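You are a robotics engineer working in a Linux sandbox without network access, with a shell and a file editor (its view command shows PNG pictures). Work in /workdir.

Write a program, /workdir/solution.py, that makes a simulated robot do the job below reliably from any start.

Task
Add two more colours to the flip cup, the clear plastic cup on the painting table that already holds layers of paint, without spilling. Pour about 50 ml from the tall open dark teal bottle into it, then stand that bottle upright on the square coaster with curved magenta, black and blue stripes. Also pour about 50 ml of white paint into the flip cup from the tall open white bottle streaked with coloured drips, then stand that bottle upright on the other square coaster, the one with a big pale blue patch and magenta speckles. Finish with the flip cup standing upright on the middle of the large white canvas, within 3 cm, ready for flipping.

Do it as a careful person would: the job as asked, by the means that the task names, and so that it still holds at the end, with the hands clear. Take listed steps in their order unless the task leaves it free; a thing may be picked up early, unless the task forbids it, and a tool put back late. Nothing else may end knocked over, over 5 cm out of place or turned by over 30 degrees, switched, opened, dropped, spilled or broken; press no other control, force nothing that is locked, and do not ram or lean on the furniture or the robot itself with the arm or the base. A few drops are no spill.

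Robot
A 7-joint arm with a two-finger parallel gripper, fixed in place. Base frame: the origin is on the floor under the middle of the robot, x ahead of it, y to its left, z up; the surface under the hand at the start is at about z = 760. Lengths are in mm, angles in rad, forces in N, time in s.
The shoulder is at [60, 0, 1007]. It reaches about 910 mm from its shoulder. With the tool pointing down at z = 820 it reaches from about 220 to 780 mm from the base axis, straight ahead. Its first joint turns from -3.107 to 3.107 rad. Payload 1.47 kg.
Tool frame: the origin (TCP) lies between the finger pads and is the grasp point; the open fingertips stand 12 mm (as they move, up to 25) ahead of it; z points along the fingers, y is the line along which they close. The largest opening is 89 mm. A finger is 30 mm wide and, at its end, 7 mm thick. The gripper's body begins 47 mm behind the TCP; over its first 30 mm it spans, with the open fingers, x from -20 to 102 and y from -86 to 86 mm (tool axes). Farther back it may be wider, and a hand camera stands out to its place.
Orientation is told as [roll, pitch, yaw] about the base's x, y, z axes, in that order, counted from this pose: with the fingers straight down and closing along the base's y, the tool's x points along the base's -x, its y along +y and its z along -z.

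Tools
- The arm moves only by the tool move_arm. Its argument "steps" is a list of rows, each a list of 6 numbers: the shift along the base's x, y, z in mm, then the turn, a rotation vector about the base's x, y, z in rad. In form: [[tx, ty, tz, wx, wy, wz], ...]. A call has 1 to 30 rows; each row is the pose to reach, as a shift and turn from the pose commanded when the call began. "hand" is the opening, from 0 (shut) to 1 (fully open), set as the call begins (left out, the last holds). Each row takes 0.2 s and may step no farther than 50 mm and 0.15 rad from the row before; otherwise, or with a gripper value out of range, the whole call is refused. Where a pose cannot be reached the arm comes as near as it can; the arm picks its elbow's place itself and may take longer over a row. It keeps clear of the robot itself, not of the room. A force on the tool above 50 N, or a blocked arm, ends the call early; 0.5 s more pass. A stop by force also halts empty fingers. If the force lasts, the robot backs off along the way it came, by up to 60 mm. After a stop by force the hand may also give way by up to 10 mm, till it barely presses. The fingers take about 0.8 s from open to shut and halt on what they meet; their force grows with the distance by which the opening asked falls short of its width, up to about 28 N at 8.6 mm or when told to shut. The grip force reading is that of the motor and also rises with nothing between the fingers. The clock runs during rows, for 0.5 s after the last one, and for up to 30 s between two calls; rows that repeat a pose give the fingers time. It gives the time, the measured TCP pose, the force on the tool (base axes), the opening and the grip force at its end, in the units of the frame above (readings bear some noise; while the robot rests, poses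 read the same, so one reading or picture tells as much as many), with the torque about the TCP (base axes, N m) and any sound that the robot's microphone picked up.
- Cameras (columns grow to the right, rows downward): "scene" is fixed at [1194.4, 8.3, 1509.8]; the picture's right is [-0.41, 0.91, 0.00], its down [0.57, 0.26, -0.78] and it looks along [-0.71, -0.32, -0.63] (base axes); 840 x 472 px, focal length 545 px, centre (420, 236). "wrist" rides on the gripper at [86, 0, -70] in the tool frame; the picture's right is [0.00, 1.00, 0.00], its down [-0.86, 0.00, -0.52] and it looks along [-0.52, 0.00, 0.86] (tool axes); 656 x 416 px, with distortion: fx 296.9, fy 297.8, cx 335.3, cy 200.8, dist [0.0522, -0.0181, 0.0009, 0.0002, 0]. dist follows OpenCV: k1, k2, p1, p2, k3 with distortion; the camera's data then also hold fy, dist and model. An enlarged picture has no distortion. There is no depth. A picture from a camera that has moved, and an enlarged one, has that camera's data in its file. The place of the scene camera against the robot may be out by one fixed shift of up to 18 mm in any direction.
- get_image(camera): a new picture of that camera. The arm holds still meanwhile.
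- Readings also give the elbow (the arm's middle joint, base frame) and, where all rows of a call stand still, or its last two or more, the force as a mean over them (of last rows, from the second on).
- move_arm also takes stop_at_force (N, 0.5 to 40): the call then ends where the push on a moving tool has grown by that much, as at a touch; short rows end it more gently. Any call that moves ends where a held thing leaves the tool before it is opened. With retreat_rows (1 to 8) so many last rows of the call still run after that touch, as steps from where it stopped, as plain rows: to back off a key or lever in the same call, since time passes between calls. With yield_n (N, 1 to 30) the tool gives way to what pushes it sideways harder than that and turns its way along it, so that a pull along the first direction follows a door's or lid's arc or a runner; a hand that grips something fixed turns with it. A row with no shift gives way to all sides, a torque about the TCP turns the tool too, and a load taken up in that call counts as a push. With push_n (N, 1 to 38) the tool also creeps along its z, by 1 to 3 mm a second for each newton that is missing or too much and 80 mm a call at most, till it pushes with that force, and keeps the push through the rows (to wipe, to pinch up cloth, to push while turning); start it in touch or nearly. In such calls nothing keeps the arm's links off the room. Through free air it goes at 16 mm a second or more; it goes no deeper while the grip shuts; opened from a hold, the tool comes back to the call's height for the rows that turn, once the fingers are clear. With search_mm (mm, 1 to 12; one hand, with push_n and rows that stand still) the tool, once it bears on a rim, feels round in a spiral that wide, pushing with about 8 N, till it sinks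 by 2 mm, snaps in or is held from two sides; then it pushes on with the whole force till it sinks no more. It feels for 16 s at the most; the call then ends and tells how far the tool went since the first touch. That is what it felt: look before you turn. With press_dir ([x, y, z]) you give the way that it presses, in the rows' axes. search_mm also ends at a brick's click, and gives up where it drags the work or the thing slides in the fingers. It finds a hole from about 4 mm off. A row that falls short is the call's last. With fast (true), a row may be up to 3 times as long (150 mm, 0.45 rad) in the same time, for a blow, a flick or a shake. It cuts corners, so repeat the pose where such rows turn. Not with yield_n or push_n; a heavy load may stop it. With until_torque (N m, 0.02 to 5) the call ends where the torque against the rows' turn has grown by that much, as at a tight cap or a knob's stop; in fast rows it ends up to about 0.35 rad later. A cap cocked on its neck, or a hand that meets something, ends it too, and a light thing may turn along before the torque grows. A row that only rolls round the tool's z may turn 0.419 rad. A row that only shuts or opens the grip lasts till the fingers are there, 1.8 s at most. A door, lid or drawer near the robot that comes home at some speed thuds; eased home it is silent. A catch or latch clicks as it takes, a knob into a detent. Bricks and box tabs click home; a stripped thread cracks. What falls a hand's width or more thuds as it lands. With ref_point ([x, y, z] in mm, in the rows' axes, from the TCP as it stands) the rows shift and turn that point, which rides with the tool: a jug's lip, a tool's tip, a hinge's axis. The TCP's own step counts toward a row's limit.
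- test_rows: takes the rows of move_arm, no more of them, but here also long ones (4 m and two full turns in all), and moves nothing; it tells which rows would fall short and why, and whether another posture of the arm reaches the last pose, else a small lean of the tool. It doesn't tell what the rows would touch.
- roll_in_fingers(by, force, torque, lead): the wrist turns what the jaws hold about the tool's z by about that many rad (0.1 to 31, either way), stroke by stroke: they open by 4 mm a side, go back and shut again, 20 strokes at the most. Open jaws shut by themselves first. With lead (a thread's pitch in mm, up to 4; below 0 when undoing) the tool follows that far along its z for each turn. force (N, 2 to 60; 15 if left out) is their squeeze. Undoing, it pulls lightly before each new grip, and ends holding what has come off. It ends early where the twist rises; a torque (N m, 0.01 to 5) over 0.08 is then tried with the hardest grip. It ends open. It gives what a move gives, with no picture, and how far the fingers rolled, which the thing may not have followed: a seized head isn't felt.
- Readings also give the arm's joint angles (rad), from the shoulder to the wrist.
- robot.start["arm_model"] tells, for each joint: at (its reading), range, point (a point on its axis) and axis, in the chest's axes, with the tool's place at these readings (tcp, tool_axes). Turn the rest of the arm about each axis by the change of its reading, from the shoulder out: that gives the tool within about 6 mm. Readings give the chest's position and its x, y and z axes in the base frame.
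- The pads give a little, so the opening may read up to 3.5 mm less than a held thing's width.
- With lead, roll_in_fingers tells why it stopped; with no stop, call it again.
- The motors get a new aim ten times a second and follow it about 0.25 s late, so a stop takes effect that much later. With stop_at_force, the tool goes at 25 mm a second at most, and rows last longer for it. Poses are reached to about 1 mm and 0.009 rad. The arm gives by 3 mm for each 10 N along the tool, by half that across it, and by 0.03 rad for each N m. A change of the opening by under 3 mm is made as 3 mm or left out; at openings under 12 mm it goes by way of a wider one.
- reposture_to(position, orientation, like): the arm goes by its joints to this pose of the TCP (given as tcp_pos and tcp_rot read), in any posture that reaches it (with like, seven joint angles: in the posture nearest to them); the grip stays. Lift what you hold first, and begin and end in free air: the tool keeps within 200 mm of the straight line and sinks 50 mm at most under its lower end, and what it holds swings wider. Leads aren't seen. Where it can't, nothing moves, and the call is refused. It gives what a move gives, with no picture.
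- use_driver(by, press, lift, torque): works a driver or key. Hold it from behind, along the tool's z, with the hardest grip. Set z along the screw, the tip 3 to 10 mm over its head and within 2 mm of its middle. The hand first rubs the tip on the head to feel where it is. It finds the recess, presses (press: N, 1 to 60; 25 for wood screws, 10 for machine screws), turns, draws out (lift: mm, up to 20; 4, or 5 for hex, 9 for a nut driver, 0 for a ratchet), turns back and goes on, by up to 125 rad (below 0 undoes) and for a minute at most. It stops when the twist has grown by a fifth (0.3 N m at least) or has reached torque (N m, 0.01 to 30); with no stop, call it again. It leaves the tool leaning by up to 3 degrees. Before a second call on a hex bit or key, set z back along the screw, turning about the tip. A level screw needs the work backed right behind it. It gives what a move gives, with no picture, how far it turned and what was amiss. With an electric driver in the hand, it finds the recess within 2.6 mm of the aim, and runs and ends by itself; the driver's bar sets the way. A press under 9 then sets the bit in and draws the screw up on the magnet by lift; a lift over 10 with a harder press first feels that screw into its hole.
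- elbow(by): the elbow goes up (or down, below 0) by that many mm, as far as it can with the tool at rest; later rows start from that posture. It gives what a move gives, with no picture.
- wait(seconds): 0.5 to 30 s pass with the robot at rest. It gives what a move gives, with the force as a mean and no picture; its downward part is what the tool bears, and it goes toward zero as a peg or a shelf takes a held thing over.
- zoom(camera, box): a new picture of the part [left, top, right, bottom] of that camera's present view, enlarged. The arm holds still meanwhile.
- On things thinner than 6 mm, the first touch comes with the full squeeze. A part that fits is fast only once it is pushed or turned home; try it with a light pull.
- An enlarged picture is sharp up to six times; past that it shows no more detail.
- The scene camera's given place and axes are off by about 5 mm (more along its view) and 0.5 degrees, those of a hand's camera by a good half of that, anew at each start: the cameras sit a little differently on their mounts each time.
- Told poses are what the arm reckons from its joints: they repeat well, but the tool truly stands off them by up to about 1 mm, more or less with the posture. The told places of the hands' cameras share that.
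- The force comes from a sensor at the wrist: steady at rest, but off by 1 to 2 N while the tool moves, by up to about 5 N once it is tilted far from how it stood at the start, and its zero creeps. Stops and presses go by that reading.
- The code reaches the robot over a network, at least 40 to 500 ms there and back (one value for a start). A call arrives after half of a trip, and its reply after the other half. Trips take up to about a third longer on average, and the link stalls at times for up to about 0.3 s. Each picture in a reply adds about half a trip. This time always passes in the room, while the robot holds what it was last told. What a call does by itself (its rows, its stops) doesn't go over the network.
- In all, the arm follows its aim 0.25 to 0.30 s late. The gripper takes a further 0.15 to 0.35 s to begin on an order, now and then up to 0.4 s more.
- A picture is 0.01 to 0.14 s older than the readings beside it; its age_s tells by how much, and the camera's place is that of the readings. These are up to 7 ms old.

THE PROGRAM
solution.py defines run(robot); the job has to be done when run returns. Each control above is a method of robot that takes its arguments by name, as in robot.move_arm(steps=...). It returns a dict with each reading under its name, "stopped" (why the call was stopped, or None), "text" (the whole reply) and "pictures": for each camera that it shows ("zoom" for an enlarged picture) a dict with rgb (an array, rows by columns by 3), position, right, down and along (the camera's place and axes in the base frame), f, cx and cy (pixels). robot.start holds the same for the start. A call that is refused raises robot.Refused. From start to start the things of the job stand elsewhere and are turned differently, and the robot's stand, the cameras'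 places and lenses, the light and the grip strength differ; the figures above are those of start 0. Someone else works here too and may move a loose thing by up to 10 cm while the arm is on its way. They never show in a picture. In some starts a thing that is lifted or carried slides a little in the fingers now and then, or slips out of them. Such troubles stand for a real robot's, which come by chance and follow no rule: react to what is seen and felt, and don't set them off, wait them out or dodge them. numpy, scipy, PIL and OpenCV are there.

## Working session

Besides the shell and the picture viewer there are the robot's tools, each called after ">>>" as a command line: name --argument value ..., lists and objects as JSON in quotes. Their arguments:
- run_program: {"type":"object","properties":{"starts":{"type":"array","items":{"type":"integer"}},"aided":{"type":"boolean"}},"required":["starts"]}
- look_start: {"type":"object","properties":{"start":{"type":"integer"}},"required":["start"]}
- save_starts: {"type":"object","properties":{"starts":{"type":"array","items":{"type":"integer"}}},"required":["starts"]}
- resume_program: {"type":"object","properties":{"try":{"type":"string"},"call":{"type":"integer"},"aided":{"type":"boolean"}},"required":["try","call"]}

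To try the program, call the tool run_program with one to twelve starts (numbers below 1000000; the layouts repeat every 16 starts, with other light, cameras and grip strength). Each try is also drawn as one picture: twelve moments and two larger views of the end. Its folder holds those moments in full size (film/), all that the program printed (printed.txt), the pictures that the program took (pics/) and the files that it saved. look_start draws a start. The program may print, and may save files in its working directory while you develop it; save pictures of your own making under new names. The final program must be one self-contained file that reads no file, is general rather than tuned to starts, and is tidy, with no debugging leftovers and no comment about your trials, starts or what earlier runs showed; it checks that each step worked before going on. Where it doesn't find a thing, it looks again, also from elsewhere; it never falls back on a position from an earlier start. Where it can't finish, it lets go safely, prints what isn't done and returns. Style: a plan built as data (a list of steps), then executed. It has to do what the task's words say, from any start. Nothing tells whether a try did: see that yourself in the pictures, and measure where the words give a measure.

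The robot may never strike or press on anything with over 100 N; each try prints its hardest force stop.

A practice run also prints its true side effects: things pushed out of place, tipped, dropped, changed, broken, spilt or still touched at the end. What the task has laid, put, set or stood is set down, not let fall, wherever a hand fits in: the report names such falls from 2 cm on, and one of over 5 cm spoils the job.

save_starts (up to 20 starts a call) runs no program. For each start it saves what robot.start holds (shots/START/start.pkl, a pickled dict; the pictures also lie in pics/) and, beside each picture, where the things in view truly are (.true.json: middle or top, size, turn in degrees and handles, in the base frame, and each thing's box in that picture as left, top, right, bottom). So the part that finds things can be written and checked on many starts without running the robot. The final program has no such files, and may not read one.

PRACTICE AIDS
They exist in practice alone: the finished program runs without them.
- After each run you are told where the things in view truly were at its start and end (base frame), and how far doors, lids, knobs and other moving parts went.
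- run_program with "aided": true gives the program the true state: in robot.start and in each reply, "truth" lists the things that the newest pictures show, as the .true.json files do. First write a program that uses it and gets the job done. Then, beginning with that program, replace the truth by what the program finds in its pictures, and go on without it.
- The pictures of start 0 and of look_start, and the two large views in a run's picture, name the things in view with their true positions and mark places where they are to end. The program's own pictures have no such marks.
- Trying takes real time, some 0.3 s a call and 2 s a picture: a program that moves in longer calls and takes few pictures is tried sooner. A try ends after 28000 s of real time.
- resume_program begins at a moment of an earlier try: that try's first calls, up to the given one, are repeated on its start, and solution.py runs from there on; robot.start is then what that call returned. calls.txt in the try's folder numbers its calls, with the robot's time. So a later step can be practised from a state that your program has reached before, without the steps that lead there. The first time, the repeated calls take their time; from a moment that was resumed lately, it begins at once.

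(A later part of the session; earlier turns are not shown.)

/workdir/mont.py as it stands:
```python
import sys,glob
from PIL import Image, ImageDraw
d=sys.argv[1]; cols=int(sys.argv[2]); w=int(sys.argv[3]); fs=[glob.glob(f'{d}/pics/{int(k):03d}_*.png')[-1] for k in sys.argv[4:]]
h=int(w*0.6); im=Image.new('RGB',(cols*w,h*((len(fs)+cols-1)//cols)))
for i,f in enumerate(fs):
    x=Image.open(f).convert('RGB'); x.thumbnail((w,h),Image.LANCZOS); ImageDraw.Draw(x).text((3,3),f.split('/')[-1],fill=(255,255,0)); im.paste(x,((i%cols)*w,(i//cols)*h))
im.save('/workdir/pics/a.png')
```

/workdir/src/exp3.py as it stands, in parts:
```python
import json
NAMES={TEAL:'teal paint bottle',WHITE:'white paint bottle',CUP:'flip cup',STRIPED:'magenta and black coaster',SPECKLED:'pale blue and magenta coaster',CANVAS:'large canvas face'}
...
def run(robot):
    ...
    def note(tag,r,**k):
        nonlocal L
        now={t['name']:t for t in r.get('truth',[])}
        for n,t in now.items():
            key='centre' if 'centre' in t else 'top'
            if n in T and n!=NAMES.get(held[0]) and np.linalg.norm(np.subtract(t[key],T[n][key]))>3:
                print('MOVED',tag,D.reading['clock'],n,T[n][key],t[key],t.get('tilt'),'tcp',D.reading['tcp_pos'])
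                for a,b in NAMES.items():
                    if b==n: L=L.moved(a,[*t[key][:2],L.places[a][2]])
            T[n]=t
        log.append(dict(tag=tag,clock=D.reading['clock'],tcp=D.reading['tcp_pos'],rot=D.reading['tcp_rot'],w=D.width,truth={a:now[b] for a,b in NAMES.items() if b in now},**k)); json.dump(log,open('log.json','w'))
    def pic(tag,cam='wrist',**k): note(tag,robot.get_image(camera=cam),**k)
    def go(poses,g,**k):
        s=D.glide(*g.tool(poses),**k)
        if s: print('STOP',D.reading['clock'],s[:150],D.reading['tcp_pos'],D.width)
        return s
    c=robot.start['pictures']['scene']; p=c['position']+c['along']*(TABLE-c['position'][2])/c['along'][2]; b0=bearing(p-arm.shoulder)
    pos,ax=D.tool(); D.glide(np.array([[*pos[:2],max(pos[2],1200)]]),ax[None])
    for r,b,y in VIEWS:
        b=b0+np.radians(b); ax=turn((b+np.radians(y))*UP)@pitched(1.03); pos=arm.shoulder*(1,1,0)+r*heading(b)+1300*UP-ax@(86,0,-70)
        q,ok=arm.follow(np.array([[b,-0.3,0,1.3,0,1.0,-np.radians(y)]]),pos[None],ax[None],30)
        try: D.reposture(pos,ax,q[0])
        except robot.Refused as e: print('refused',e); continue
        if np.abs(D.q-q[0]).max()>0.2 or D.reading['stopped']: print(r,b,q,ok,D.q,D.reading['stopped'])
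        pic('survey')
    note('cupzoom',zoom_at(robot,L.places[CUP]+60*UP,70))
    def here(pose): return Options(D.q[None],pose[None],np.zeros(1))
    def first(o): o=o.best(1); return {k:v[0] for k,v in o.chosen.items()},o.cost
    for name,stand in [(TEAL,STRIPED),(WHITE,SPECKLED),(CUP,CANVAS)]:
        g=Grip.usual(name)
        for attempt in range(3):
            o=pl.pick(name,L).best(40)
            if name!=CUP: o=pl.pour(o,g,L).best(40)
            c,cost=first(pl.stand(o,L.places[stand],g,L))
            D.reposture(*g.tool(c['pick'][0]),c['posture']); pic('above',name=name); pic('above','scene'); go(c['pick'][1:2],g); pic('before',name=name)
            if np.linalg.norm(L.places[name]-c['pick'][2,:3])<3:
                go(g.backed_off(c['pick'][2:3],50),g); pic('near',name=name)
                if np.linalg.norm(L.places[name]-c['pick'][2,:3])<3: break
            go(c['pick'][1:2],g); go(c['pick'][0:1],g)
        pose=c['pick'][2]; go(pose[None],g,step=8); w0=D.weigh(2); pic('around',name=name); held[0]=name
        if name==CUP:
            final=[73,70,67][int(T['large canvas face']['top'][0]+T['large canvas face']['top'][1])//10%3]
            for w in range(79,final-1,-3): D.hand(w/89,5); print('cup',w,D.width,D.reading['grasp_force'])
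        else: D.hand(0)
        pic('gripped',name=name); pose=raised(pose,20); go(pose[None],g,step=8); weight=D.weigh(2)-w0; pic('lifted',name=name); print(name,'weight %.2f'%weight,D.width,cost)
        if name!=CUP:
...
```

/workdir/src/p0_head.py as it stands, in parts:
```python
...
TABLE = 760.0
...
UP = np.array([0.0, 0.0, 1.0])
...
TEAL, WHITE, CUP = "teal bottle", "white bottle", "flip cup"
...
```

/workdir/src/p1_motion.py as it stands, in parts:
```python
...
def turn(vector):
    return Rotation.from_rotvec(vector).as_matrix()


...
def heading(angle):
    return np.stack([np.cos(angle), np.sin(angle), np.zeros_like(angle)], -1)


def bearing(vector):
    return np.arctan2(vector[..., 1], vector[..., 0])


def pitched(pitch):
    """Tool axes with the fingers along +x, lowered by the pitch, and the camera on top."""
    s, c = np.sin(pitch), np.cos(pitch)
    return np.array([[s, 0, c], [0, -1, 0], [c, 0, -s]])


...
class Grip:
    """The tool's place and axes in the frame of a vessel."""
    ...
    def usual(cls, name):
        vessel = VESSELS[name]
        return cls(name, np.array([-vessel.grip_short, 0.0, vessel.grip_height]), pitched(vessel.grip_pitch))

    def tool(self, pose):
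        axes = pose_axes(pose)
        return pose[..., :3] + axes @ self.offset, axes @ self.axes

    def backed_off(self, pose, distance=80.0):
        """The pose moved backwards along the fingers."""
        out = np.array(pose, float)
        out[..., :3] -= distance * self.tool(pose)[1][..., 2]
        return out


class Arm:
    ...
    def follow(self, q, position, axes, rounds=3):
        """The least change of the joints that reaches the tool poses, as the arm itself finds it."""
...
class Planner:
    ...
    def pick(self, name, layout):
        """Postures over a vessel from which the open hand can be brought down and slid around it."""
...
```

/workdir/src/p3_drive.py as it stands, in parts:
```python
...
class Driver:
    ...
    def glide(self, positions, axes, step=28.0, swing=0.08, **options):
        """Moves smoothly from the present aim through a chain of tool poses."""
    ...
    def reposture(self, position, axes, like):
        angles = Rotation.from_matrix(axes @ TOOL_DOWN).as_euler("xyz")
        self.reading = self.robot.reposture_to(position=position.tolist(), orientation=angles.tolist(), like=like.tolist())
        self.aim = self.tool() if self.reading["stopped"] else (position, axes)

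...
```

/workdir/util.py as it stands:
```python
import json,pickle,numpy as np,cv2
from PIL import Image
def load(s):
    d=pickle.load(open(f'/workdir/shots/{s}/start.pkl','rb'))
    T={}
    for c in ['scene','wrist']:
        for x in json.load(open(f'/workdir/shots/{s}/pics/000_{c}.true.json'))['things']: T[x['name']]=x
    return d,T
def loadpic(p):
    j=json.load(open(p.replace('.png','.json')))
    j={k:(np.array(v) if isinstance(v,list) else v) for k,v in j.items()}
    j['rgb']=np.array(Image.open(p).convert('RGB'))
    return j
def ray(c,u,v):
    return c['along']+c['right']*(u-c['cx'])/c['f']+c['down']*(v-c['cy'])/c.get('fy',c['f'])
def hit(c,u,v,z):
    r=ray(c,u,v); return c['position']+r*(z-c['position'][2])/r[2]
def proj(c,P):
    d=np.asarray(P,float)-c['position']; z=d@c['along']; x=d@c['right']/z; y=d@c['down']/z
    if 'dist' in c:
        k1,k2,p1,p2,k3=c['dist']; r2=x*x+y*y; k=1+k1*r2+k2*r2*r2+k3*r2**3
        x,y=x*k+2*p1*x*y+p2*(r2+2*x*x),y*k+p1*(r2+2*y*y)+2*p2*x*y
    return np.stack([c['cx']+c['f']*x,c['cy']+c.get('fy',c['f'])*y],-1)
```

View /workdir/pics/a.png

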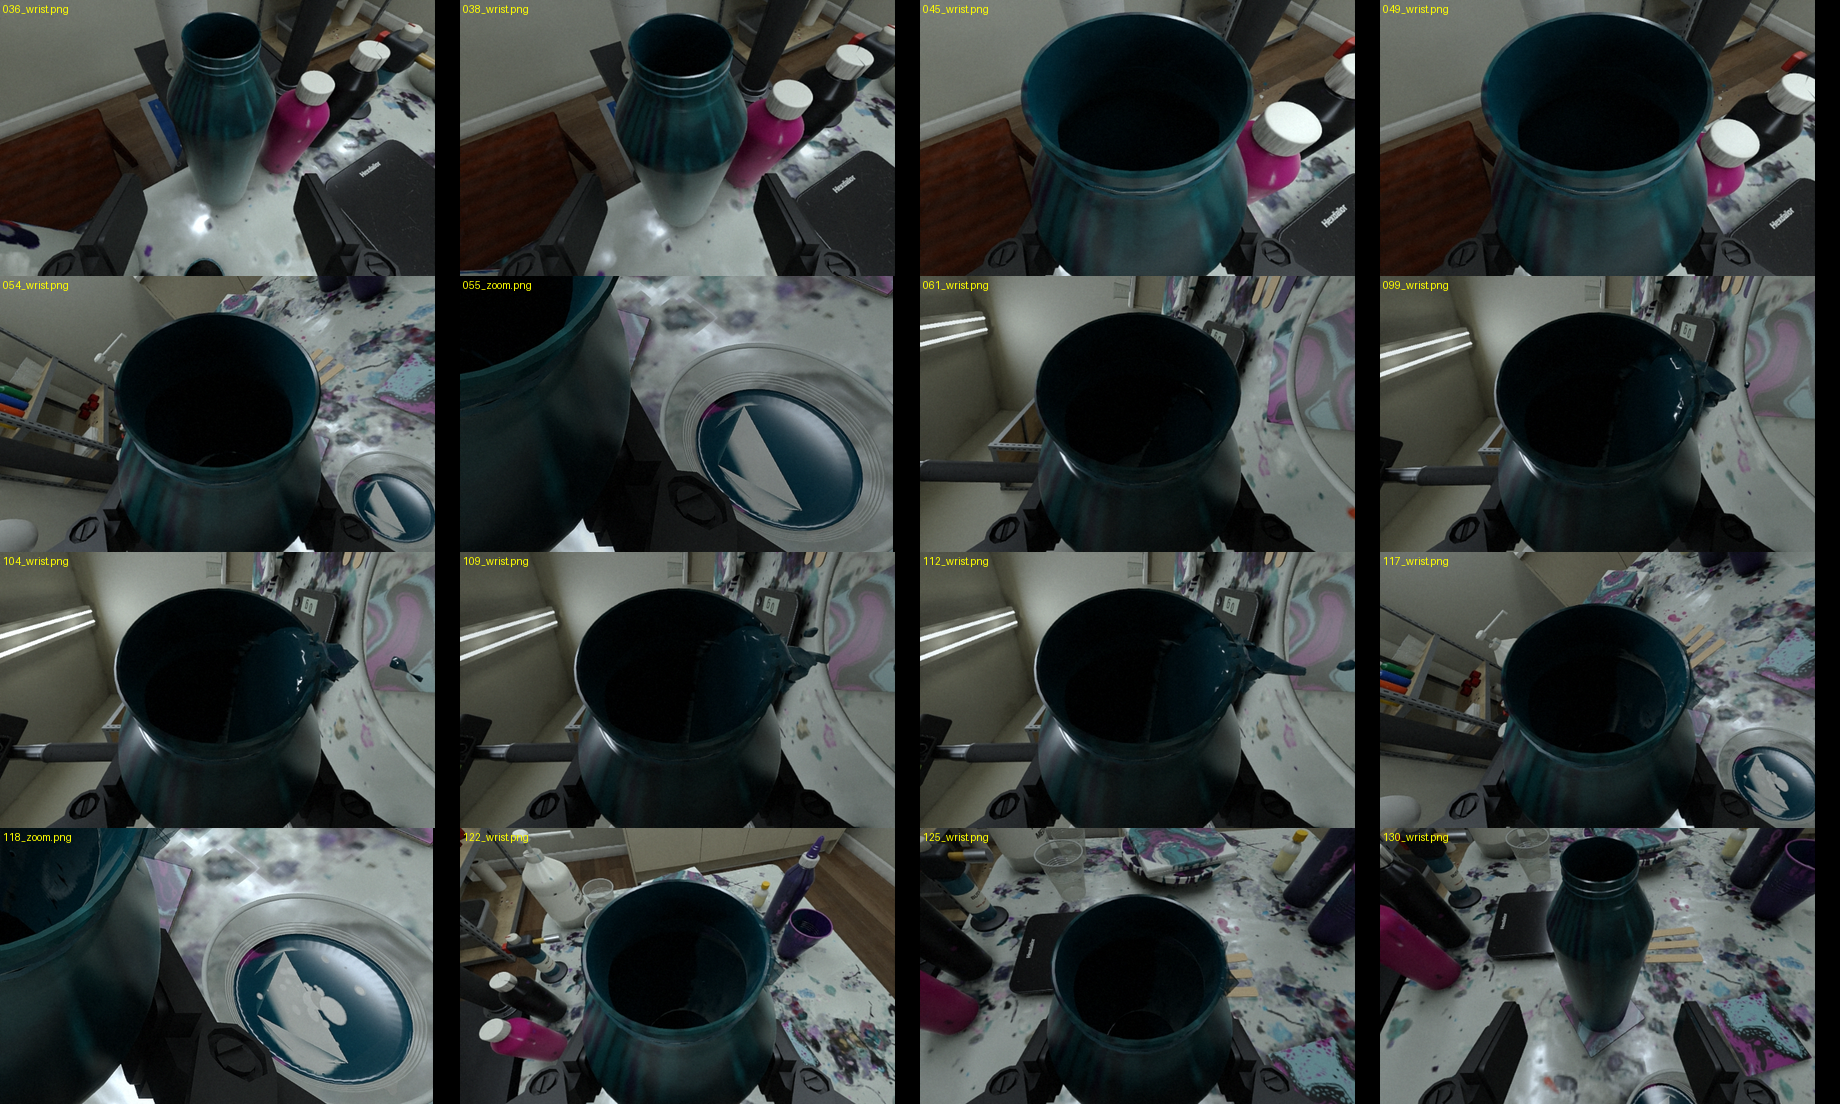

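```bash
cd /workdir; python3 mont.py runs/009_start1 4 460 157 163 241 245 249 253 258 262 265 271 289 300 305 307 314 284
```

```text
(no output)
```

View /workdir/pics/a.png

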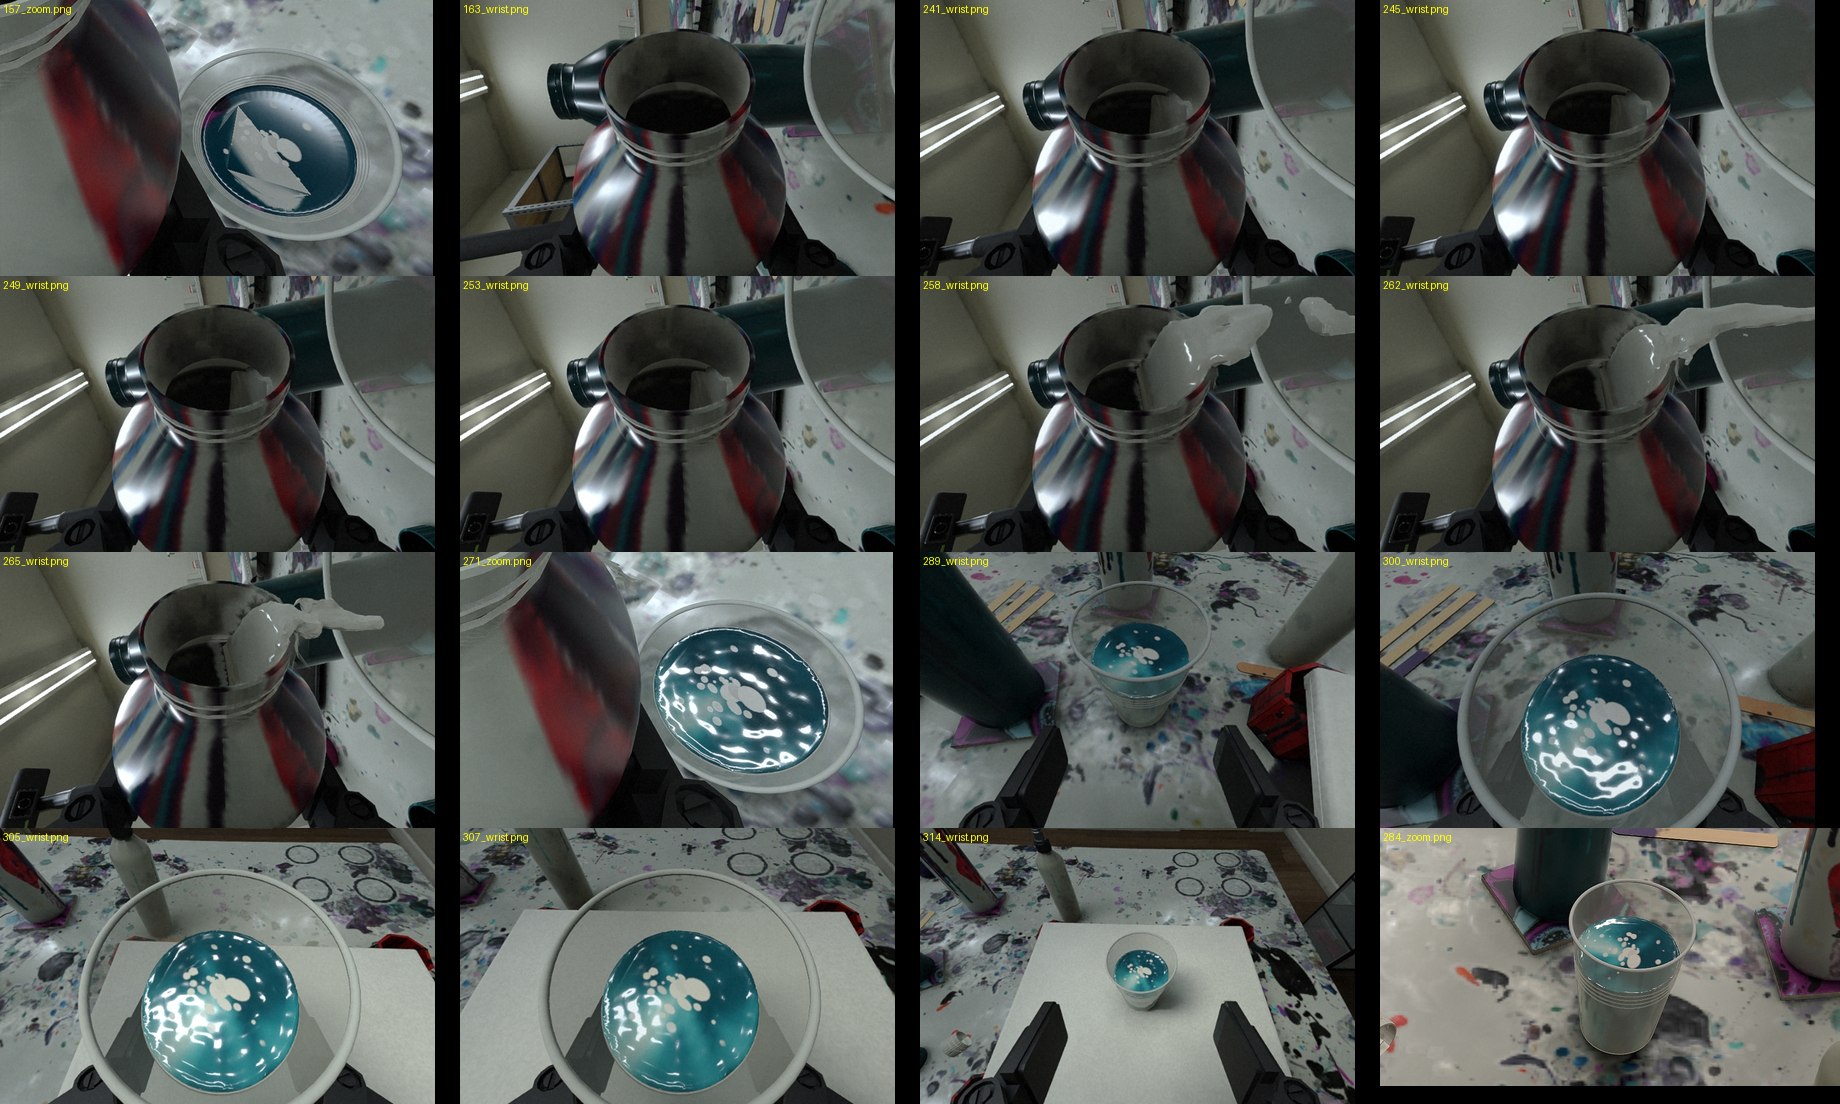

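```bash
cd /workdir; cat > lev.py <<'E'
from util import *
from scipy import ndimage, optimize
def samp(im,uv): return ndimage.map_coordinates(im,[uv[...,1]-.5,uv[...,0]-.5],order=1,mode='nearest')
a=np.linspace(0,2*np.pi,180,endpoint=False); E=np.stack([np.cos(a),np.sin(a),0*a],1)
def level(f,foot,span=6,free=True,side=-0.1):
    c=loadpic(f); g=c['rgb'].astype(float); teal=ndimage.gaussian_filter((g[...,1]+g[...,2])/2-g[...,0],1); gr=ndimage.gaussian_filter(g.mean(2),1)
    z=foot[2]
    def rim(p):
        C=np.array([p[0],p[1],z+122.5]); v=[samp(gr,proj(c,C+E*(p[2]+d))) for d in (-2,0,2)]
        return -np.clip(np.minimum(v[1]-v[0],v[1]-v[2]),-5,15).mean()
    p=min(([foot[0]+x,foot[1]+y,45.4] for x in np.arange(-span,span,.7) for y in np.arange(-span,span,.7)),key=rim); p=optimize.minimize(rim,p,method='Nelder-Mead',options=dict(initial_simplex=np.vstack([p,p+.4*np.eye(3)]))).x
    C=np.array([p[0],p[1],z]); v=C-c['position']; v[2]=0; v/=np.linalg.norm(v); far=(E@v>side)
    sc=lambda h,r: np.clip(samp(teal,proj(c,C+[0,0,h]+E[far]*(r-.7)))-samp(teal,proj(c,C+[0,0,h]+E[far]*(r+.7))),-10,10).mean()
    best=max((sc(h,r),h,r) for h in np.arange(50,121,.25) for r in 27.5+h/8+(np.arange(-2,2,.25) if free else np.zeros(1)))
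    im=c['rgb'].copy()
    for u in np.vstack([proj(c,C+[0,0,best[1]]+E[::4]*best[2]),proj(c,C+[0,0,122.5]+E[::4]*p[2])]): cv2.circle(im,tuple((u-.5).round().astype(int)),1,(255,255,0),-1)
    return p,best,im
if __name__=='__main__':
    np.set_printoptions(precision=2,suppress=True); ims=[]
    for f,foot,sp,side in [(f'runs/007_start0/pics/{k}_zoom.png',(438,100,778),22,-.1) for k in ('022','177','344')]+[(f'runs/009_start1/pics/{k}_zoom.png',(280,626,760),22,-.1) for k in ('030','134','284')]+[(f'runs/009_start1/pics/{k}_zoom.png',(280,626,760),6,-2) for k in ('055','118','157','271')]:
        p,b,im=level(f,foot,sp,True,side); print(f[-12:],p,np.array(b),round(b[2]-27.5-b[1]/8,2)); ims.append(cv2.resize(im,(480,300)))
    Image.fromarray(np.vstack([np.hstack((ims+[ims[0]*0]*2)[i:i+4]) for i in (0,4,8)])).save('pics/a.png')
E
python3 lev.py
```

```text
022_zoom.png [453.74  95.69  45.57] [ 4.19 65.25 33.91] -1.75
177_zoom.png [438.77 102.2   45.12] [ 3.98 67.   34.62] -1.25
344_zoom.png [455.15  93.94  47.57] [  7.69 118.5   43.56] 1.25
030_zoom.png [301.19 636.09  46.03] [ 5.21 60.25 36.53] 1.5
134_zoom.png [301.24 636.01  45.96] [ 6.09 71.5  37.44] 1.0
284_zoom.png [301.59 635.81  46.22] [ 9.18 89.75 38.72] 0.0
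055_zoom.png [276.2  624.34  45.71] [ 3.5  64.5  37.31] 1.75
118_zoom.png [276.94 624.09  46.16] [ 5.02 71.25 38.16] 1.75
157_zoom.png [280.51 622.38  44.98] [ 7.09 83.75 35.97] -2.0
271_zoom.png [280.78 622.35  45.04] [ 6.83 95.25 38.66] -0.75
```

View /workdir/pics/a.png

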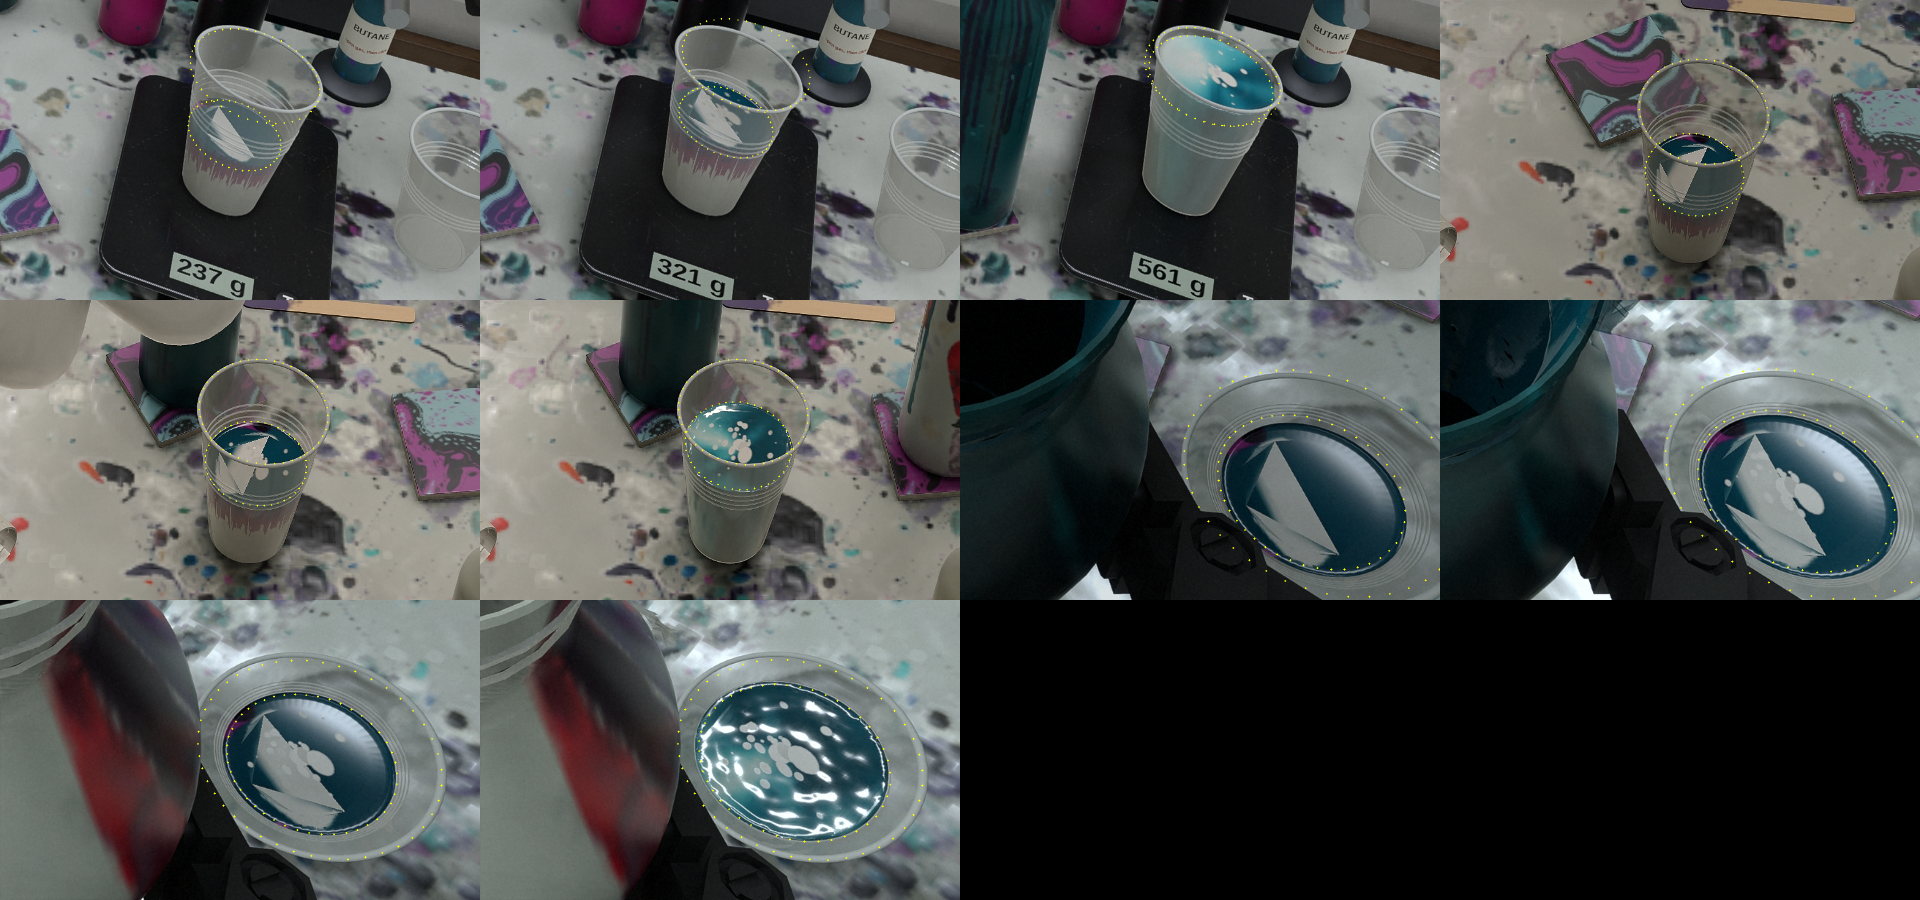

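```bash
cd /workdir; python3 - <<'E'
s=open('src/exp3.py').read()
head=s[:s.index("    c=robot.start['pictures']['scene']; p=")]
head=head.replace("if n in T and n!=NAMES.get(held[0]) and","if n in T and 'riser' not in n and 'stick' not in n and 'mixing' not in n and n!=NAMES.get(held[0]) and").replace("log.append(dict(tag=tag,","log.append(dict(real=time.time(),tag=tag,").replace("import json","import json,time")
body='''    c=robot.start['pictures']['scene']; p=c['position']+c['along']*(TABLE-c['position'][2])/c['along'][2]; b0=bearing(p-arm.shoulder)
    pos,ax=D.tool(); D.glide(np.array([[*pos[:2],max(pos[2],1200)]]),ax[None])
    V=[(640,b,1270,1.03) for b in range(-50,51,20)]+[(420,b,1330,1.03) for b in range(60,-61,-20)]+[(230,b,1300,0.7) for b in range(-50,51,25)]
    for r,b,z,pit in V:
        b=b0+np.radians(b); ax=turn(b*UP)@pitched(pit); pos=arm.shoulder*(1,1,0)+r*heading(b)+z*UP-ax@(86,0,-70)
        q,ok=arm.follow(np.array([[b,-0.3,0,1.3,0,1.0,0]]),pos[None],ax[None],30)
        try: D.reposture(pos,ax,q[0])
        except robot.Refused as e: print('refused',r,round(np.degrees(b)),e); continue
        if np.abs(D.q-q[0]).max()>0.2 or D.reading['stopped']: print(r,b,q,ok,D.q,D.reading['stopped'])
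        pic('survey')
    def first(o): o=o.best(1); return {k:v[0] for k,v in o.chosen.items()},o.cost
    for name in (TEAL,WHITE,CUP):
        g=Grip.usual(name); c,cost=first(pl.pick(name,L))
        D.reposture(*g.tool(c['pick'][0]),c['posture']); pic('above',name=name)
        if np.abs(D.q-c['posture']).max()>0.2: print('posture',D.q,c['posture']); continue
        if np.linalg.norm(L.places[name]-c['pick'][2,:3])<3:
            go(c['pick'][1:2],g); pic('before',name=name)
            if np.linalg.norm(L.places[name]-c['pick'][2,:3])<3:
                go(g.backed_off(c['pick'][2:3],50),g); pic('near',name=name); go(c['pick'][1:2],g)
            go(c['pick'][0:1],g)
    pic('last','scene'); print('real',round(log[-1]['real']-log[0]['real']))
'''
open('src/exp4.py','w').write(head+body)
E
cat src/p0_head.py src/p1_motion.py src/p3_drive.py src/aid.py src/exp4.py > solution.py; python3 -c "import solution"
```

```text
(no output)
```

>>> run_program --starts '[0,2,3,4,5,6,7,8,9,10,12,13]' --aided true

```text
start 0: the program ran to its end; ended at 78 s after 58 calls; force stops 0; side effects: none; picture: runs/010_start0/film.png
truly, at the start (base frame, mm): teal paint bottle middle [264.0, -143.0, 882.0], turned 3.0 degrees; flip cup middle [513.0, -279.0, 822.0], turned -119.0 degrees; magenta and black coaster middle [502.0, -83.0, 763.0], turned -144.0 degrees; white paint bottle middle [279.0, -281.0, 882.0], turned 90.0 degrees; pale blue and magenta coaster middle [795.0, -289.0, 763.0], turned -163.0 degrees; large canvas face top [450.0, -600.0, 839.0], turned 90.0 degrees; magenta paint bottle cap middle [260.0, 0.0, 925.0], turned 90.0 degrees; black paint bottle cap middle [255.0, 85.0, 925.0], turned 90.0 degrees; torch gas knob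 middle [241.0, 200.0, 909.0], turned to 0.0 degrees (shut 0.0, open 120.0); magenta paint bottle middle [260.0, 0.0, 845.0], turned 90.0 degrees; black paint bottle middle [255.0, 85.0, 845.0], turned 90.0 degrees; kitchen scale middle [440.0, 105.0, 769.0], turned 90.0 degrees; kitchen scale tare button middle [526.0, 160.0, 779.0], slid to -0.0 (shut 0.0, open 2.0); butane torch middle [267.0, 200.0, 831.0], turned 90.0 degrees
truly, at the end (base frame, mm): teal paint bottle middle [264.0, -143.0, 882.0], turned 3.0 degrees; flip cup middle [513.0, -279.0, 822.0], turned -119.0 degrees; magenta and black coaster middle [502.0, -83.0, 763.0], turned -144.0 degrees; white paint bottle middle [279.0, -281.0, 882.0], turned 90.0 degrees; pale blue and magenta coaster middle [795.0, -289.0, 763.0], turned -163.0 degrees; large canvas face top [450.0, -600.0, 839.0], turned 90.0 degrees; grey paint bottle cap middle [722.0, -395.0, 978.0], turned 90.0 degrees; grey paint bottle middle [722.0, -395.0, 861.0], turned 90.0 degrees; plastic riser middle [611.0, -394.0, 791.0], turned 90.0 degrees; white paint bottle cap middle [376.0, -260.0, 778.0], turned 45.0 degrees; teal paint bottle cap middle [347.0, -180.0, 770.0], turned 90.0 degrees; purple coated stir stick middle [650.0, 0.0, 761.0], turned 176.0 degrees; orange stained stir stick middle [682.0, -406.0, 761.0], turned 95.0 degrees; clean stir stick middle [654.0, 30.0, 761.0], turned 179.0 degrees; plastic riser middle [292.0, -368.0, 791.0], turned 90.0 degrees; clean stir stick middle [658.0, 60.0, 761.0], turned -178.0 degrees
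truly, parts that move: torch gas knob turns from 0 (shut) to 120 (open) degrees: 0 at the start, 0 to 0 on the way, 0 at the end; kitchen scale tare button slides from 0 (shut) to 2 (open) mm: -0 at the start, -0 to -0 on the way, -0 at the end; pouring medium pump slides from 0 (shut) to 13 (open) mm: -0 at the start, -0 to -0 on the way, -0 at the end; torch igniter slides from 0 (shut) to 6 (open) mm: -0 at the start, -0 to -0 on the way, -0 at the end
640 -1.7799852236780656 [[-1.78  0.03 -0.    1.65  0.    0.92  0.  ]] [ True] [-1.5   0.03 -0.29  1.65  0.02  0.92 -0.01] None
640 -0.38372182208260197 [[-0.38  0.03 -0.    1.65  0.    0.92  0.  ]] [ True] [-0.66  0.04  0.28  1.64 -0.01  0.93  0.01] None
640 -0.03465597168373602 [[-0.03  0.03 -0.    1.65  0.    0.92  0.  ]] [ True] [-0.45  0.03  0.43  1.65 -0.03  0.92  0.02] None
230 -1.7799852236780656 [[-1.78 -1.51 -0.    2.65 -0.    1.13  0.  ]] [ True] [-0.51 -1.02 -0.11  2.31  2.25 -1.47 -2.04] None
refused 230 -77 it found no way there; nothing moved
refused 230 -52 it found no way there; nothing moved
refused 230 -27 it found no way there; nothing moved
refused 230 -2 it found no way there; nothing moved
real 118

start 2: the program ran to its end; ended at 72 s after 58 calls; force stops 0; side effects: none; picture: runs/010_start2/film.png
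truly, at the start (base frame, mm): teal paint bottle middle [183.0, 309.0, 882.0], turned -180.0 degrees; flip cup middle [262.0, 554.0, 822.0], turned -36.0 degrees; magenta and black coaster middle [86.0, 530.0, 763.0], turned 6.0 degrees; white paint bottle middle [281.0, 329.0, 882.0], turned -180.0 degrees; pale blue and magenta coaster middle [153.0, 829.0, 763.0], turned -143.0 degrees; large canvas face top [600.0, 500.0, 839.0], turned 180.0 degrees; magenta paint bottle cap middle [0.0, 310.0, 925.0], turned 180.0 degrees; black paint bottle cap middle [-85.0, 305.0, 925.0], turned 180.0 degrees; magenta paint bottle middle [0.0, 310.0, 845.0], turned -180.0 degrees; black paint bottle middle [-85.0, 305.0, 845.0], turned -180.0 degrees; teal paint bottle cap middle [180.0, 396.0, 770.0], turned 180.0 degrees; white paint bottle cap middle [261.0, 425.0, 778.0], turned 135.0 degrees; torch gas knob middle [-200.0, 291.0, 909.0], turned to 0.0 degrees (shut 0.0, open 120.0); kitchen scale middle [-105.0, 490.0, 769.0], turned 180.0 degrees; torch igniter middle [-200.0, 265.0, 883.0], slid to -0.0 (shut 0.0, open 6.0); butane torch middle [-200.0, 317.0, 831.0], turned 180.0 degrees
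truly, at the end (base frame, mm): teal paint bottle middle [183.0, 309.0, 882.0], turned -180.0 degrees; flip cup middle [262.0, 554.0, 822.0], turned -36.0 degrees; magenta and black coaster middle [86.0, 530.0, 763.0], turned 6.0 degrees; white paint bottle middle [280.0, 330.0, 882.0], turned 178.0 degrees; pale blue and magenta coaster middle [153.0, 829.0, 763.0], turned -143.0 degrees; large canvas face top [600.0, 500.0, 839.0], turned -180.0 degrees; grey paint bottle cap middle [395.0, 771.0, 978.0], turned 180.0 degrees; white paint bottle cap middle [261.0, 425.0, 778.0], turned 135.0 degrees; magenta paint bottle cap middle [0.0, 310.0, 925.0], turned 180.0 degrees; teal paint bottle cap middle [180.0, 396.0, 770.0], turned 180.0 degrees; plastic riser middle [394.0, 661.0, 791.0], turned 180.0 degrees; magenta paint bottle middle [0.0, 310.0, 845.0], turned -180.0 degrees; grey paint bottle middle [395.0, 771.0, 861.0], turned -180.0 degrees; black paint bottle cap middle [-85.0, 305.0, 925.0], turned 180.0 degrees; purple coated stir stick middle [0.0, 700.0, 761.0], turned -94.0 degrees; plastic riser middle [370.0, 343.0, 791.0], turned -180.0 degrees
truly, parts that move: torch gas knob turns from 0 (shut) to 120 (open) degrees: 0 at the start, 0 to 0 on the way, 0 at the end; torch igniter slides from 0 (shut) to 6 (open) mm: -0 at the start, -0 to -0 on the way, -0 at the end; kitchen scale tare button slides from 0 (shut) to 2 (open) mm: -0 at the start, -0 to -0 on the way, -0 at the end; pouring medium pump slides from 0 (shut) to 13 (open) mm: -0 at the start, -0 to -0 on the way, -0 at the end
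640 0.5565747813978553 [[ 0.56  0.03  0.    1.65 -0.    0.92  0.  ]] [ True] [ 0.92  0.03 -0.37  1.65  0.01  0.92 -0.01] None
640 1.603772332594453 [[ 1.6   0.03  0.    1.65 -0.    0.92  0.  ]] [ True] [ 1.35  0.03  0.26  1.65 -0.01  0.92  0.01] None
640 1.952838182993319 [[ 1.95  0.03  0.    1.65 -0.    0.92  0.  ]] [ True] [ 1.5   0.03  0.46  1.65 -0.02  0.92  0.01] None
refused 640 132 it found no way there; nothing moved
refused 420 142 it found no way there; nothing moved
refused 420 122 it found no way there; nothing moved
230 0.5565747813978553 [[ 0.56 -1.51  0.    2.65  0.    1.13  0.  ]] [ True] [-0.31 -0.99  0.05  2.26 -2.47 -1.25  2.31] None
230 0.9929070943964378 [[ 0.99 -1.51  0.    2.65  0.    1.13  0.  ]] [ True] [ 0.09 -0.98  0.06  2.26 -2.44 -1.28  2.29] None
230 1.42923940739502 [[ 1.43 -1.51  0.    2.65  0.    1.13  0.  ]] [ True] [ 0.37 -1.    0.08  2.28 -2.36 -1.35  2.18] None
230 1.8655717203936024 [[ 1.87 -1.51  0.    2.65  0.    1.13  0.  ]] [ True] [ 0.84 -0.99  0.07  2.27 -2.38 -1.34  2.19] None
refused 230 132 it found no way there; nothing moved
real 106

start 3: the program ran to its end; ended at 75 s after 59 calls; force stops 0; side effects: none; picture: runs/010_start3/film.png
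truly, at the start (base frame, mm): teal paint bottle middle [5.0, 392.0, 882.0], turned -91.0 degrees; flip cup middle [236.0, 541.0, 822.0], turned -71.0 degrees; magenta and black coaster middle [39.0, 589.0, 763.0], turned 100.0 degrees; white paint bottle middle [232.0, 329.0, 882.0], turned 180.0 degrees; pale blue and magenta coaster middle [202.0, 692.0, 763.0], turned -62.0 degrees; large canvas face top [550.0, 500.0, 839.0], turned 180.0 degrees; plastic riser middle [318.0, 342.0, 791.0], turned 180.0 degrees
truly, at the end (base frame, mm): teal paint bottle middle [5.0, 392.0, 882.0], turned -91.0 degrees; flip cup middle [236.0, 541.0, 822.0], turned -71.0 degrees; magenta and black coaster middle [39.0, 589.0, 763.0], turned 100.0 degrees; white paint bottle middle [233.0, 333.0, 882.0], turned 172.0 degrees; pale blue and magenta coaster middle [202.0, 692.0, 763.0], turned -62.0 degrees; large canvas face top [550.0, 500.0, 839.0], turned 180.0 degrees; grey paint bottle cap middle [346.0, 771.0, 978.0], turned 180.0 degrees; white paint bottle cap middle [211.0, 425.0, 778.0], turned 135.0 degrees; teal paint bottle cap middle [131.0, 396.0, 770.0], turned 180.0 degrees; magenta paint bottle cap middle [-50.0, 310.0, 925.0], turned 180.0 degrees; plastic riser middle [345.0, 661.0, 791.0], turned 180.0 degrees; grey paint bottle middle [346.0, 771.0, 861.0], turned 180.0 degrees; plastic riser middle [318.0, 342.0, 791.0], turned 180.0 degrees; magenta paint bottle middle [-50.0, 310.0, 845.0], turned 180.0 degrees; orange stained stir stick middle [356.0, 732.0, 761.0], turned -175.0 degrees; black paint bottle cap middle [-135.0, 305.0, 925.0], turned 180.0 degrees
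truly, parts that move: kitchen scale tare button slides from 0 (shut) to 2 (open) mm: -0 at the start, -0 to -0 on the way, -0 at the end; torch gas knob turns from 0 (shut) to 120 (open) degrees: 0 at the start, 0 to 0 on the way, 0 at the end; torch igniter slides from 0 (shut) to 6 (open) mm: -0 at the start, -0 to -0 on the way, -0 at the end; pouring medium pump slides from 0 (shut) to 13 (open) mm: -0 at the start, -0 to -0 on the way, -0 at the end
640 0.7125649708587881 [[ 0.71  0.03 -0.    1.65 -0.    0.92 -0.  ]] [ True] [ 0.48  0.03  0.24  1.65 -0.01  0.92  0.01] None
640 1.061630821257654 [[ 1.06  0.03 -0.    1.65 -0.    0.92 -0.  ]] [ True] [ 0.65  0.03  0.42  1.65 -0.02  0.93  0.02] None
640 1.7597625220553859 [[ 1.76  0.03 -0.    1.65 -0.    0.92 -0.  ]] [ True] [ 1.5   0.03  0.27  1.65 -0.02  0.93  0.01] None
230 0.014433270061056325 [[ 0.01 -1.51 -0.    2.65 -0.    1.13 -0.  ]] [ True] [ 0.93 -0.99 -0.06  2.27  2.44 -1.28 -2.27] None
230 0.4507655830596387 [[ 0.45 -1.51 -0.    2.65 -0.    1.13 -0.  ]] [ True] [ 1.37 -0.99 -0.06  2.26  2.43 -1.28 -2.27] None
refused 230 51 it found no way there; nothing moved
refused 230 76 it found no way there; nothing moved
refused 230 101 it found no way there; nothing moved
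MOVED above 65.1 white paint bottle [232.0, 329.0, 882.0] [233.0, 333.0, 882.0] 0 tcp [152.9, 559.2, 1069.8]
real 120

start 4: the program ran to its end; ended at 79 s after 60 calls; force stops 0; side effects: none; picture: runs/010_start4/film.png
truly, at the start (base frame, mm): teal paint bottle middle [164.0, 283.0, 882.0], turned -76.0 degrees; flip cup middle [145.0, 621.0, 822.0], turned 161.0 degrees; magenta and black coaster middle [117.0, 463.0, 763.0], turned 157.0 degrees; white paint bottle middle [331.0, 329.0, 882.0], turned -180.0 degrees; pale blue and magenta coaster middle [311.0, 689.0, 763.0], turned -70.0 degrees; large canvas face top [650.0, 500.0, 839.0], turned 180.0 degrees; magenta paint bottle cap middle [50.0, 310.0, 925.0], turned 180.0 degrees; plastic riser middle [418.0, 342.0, 791.0], turned 180.0 degrees
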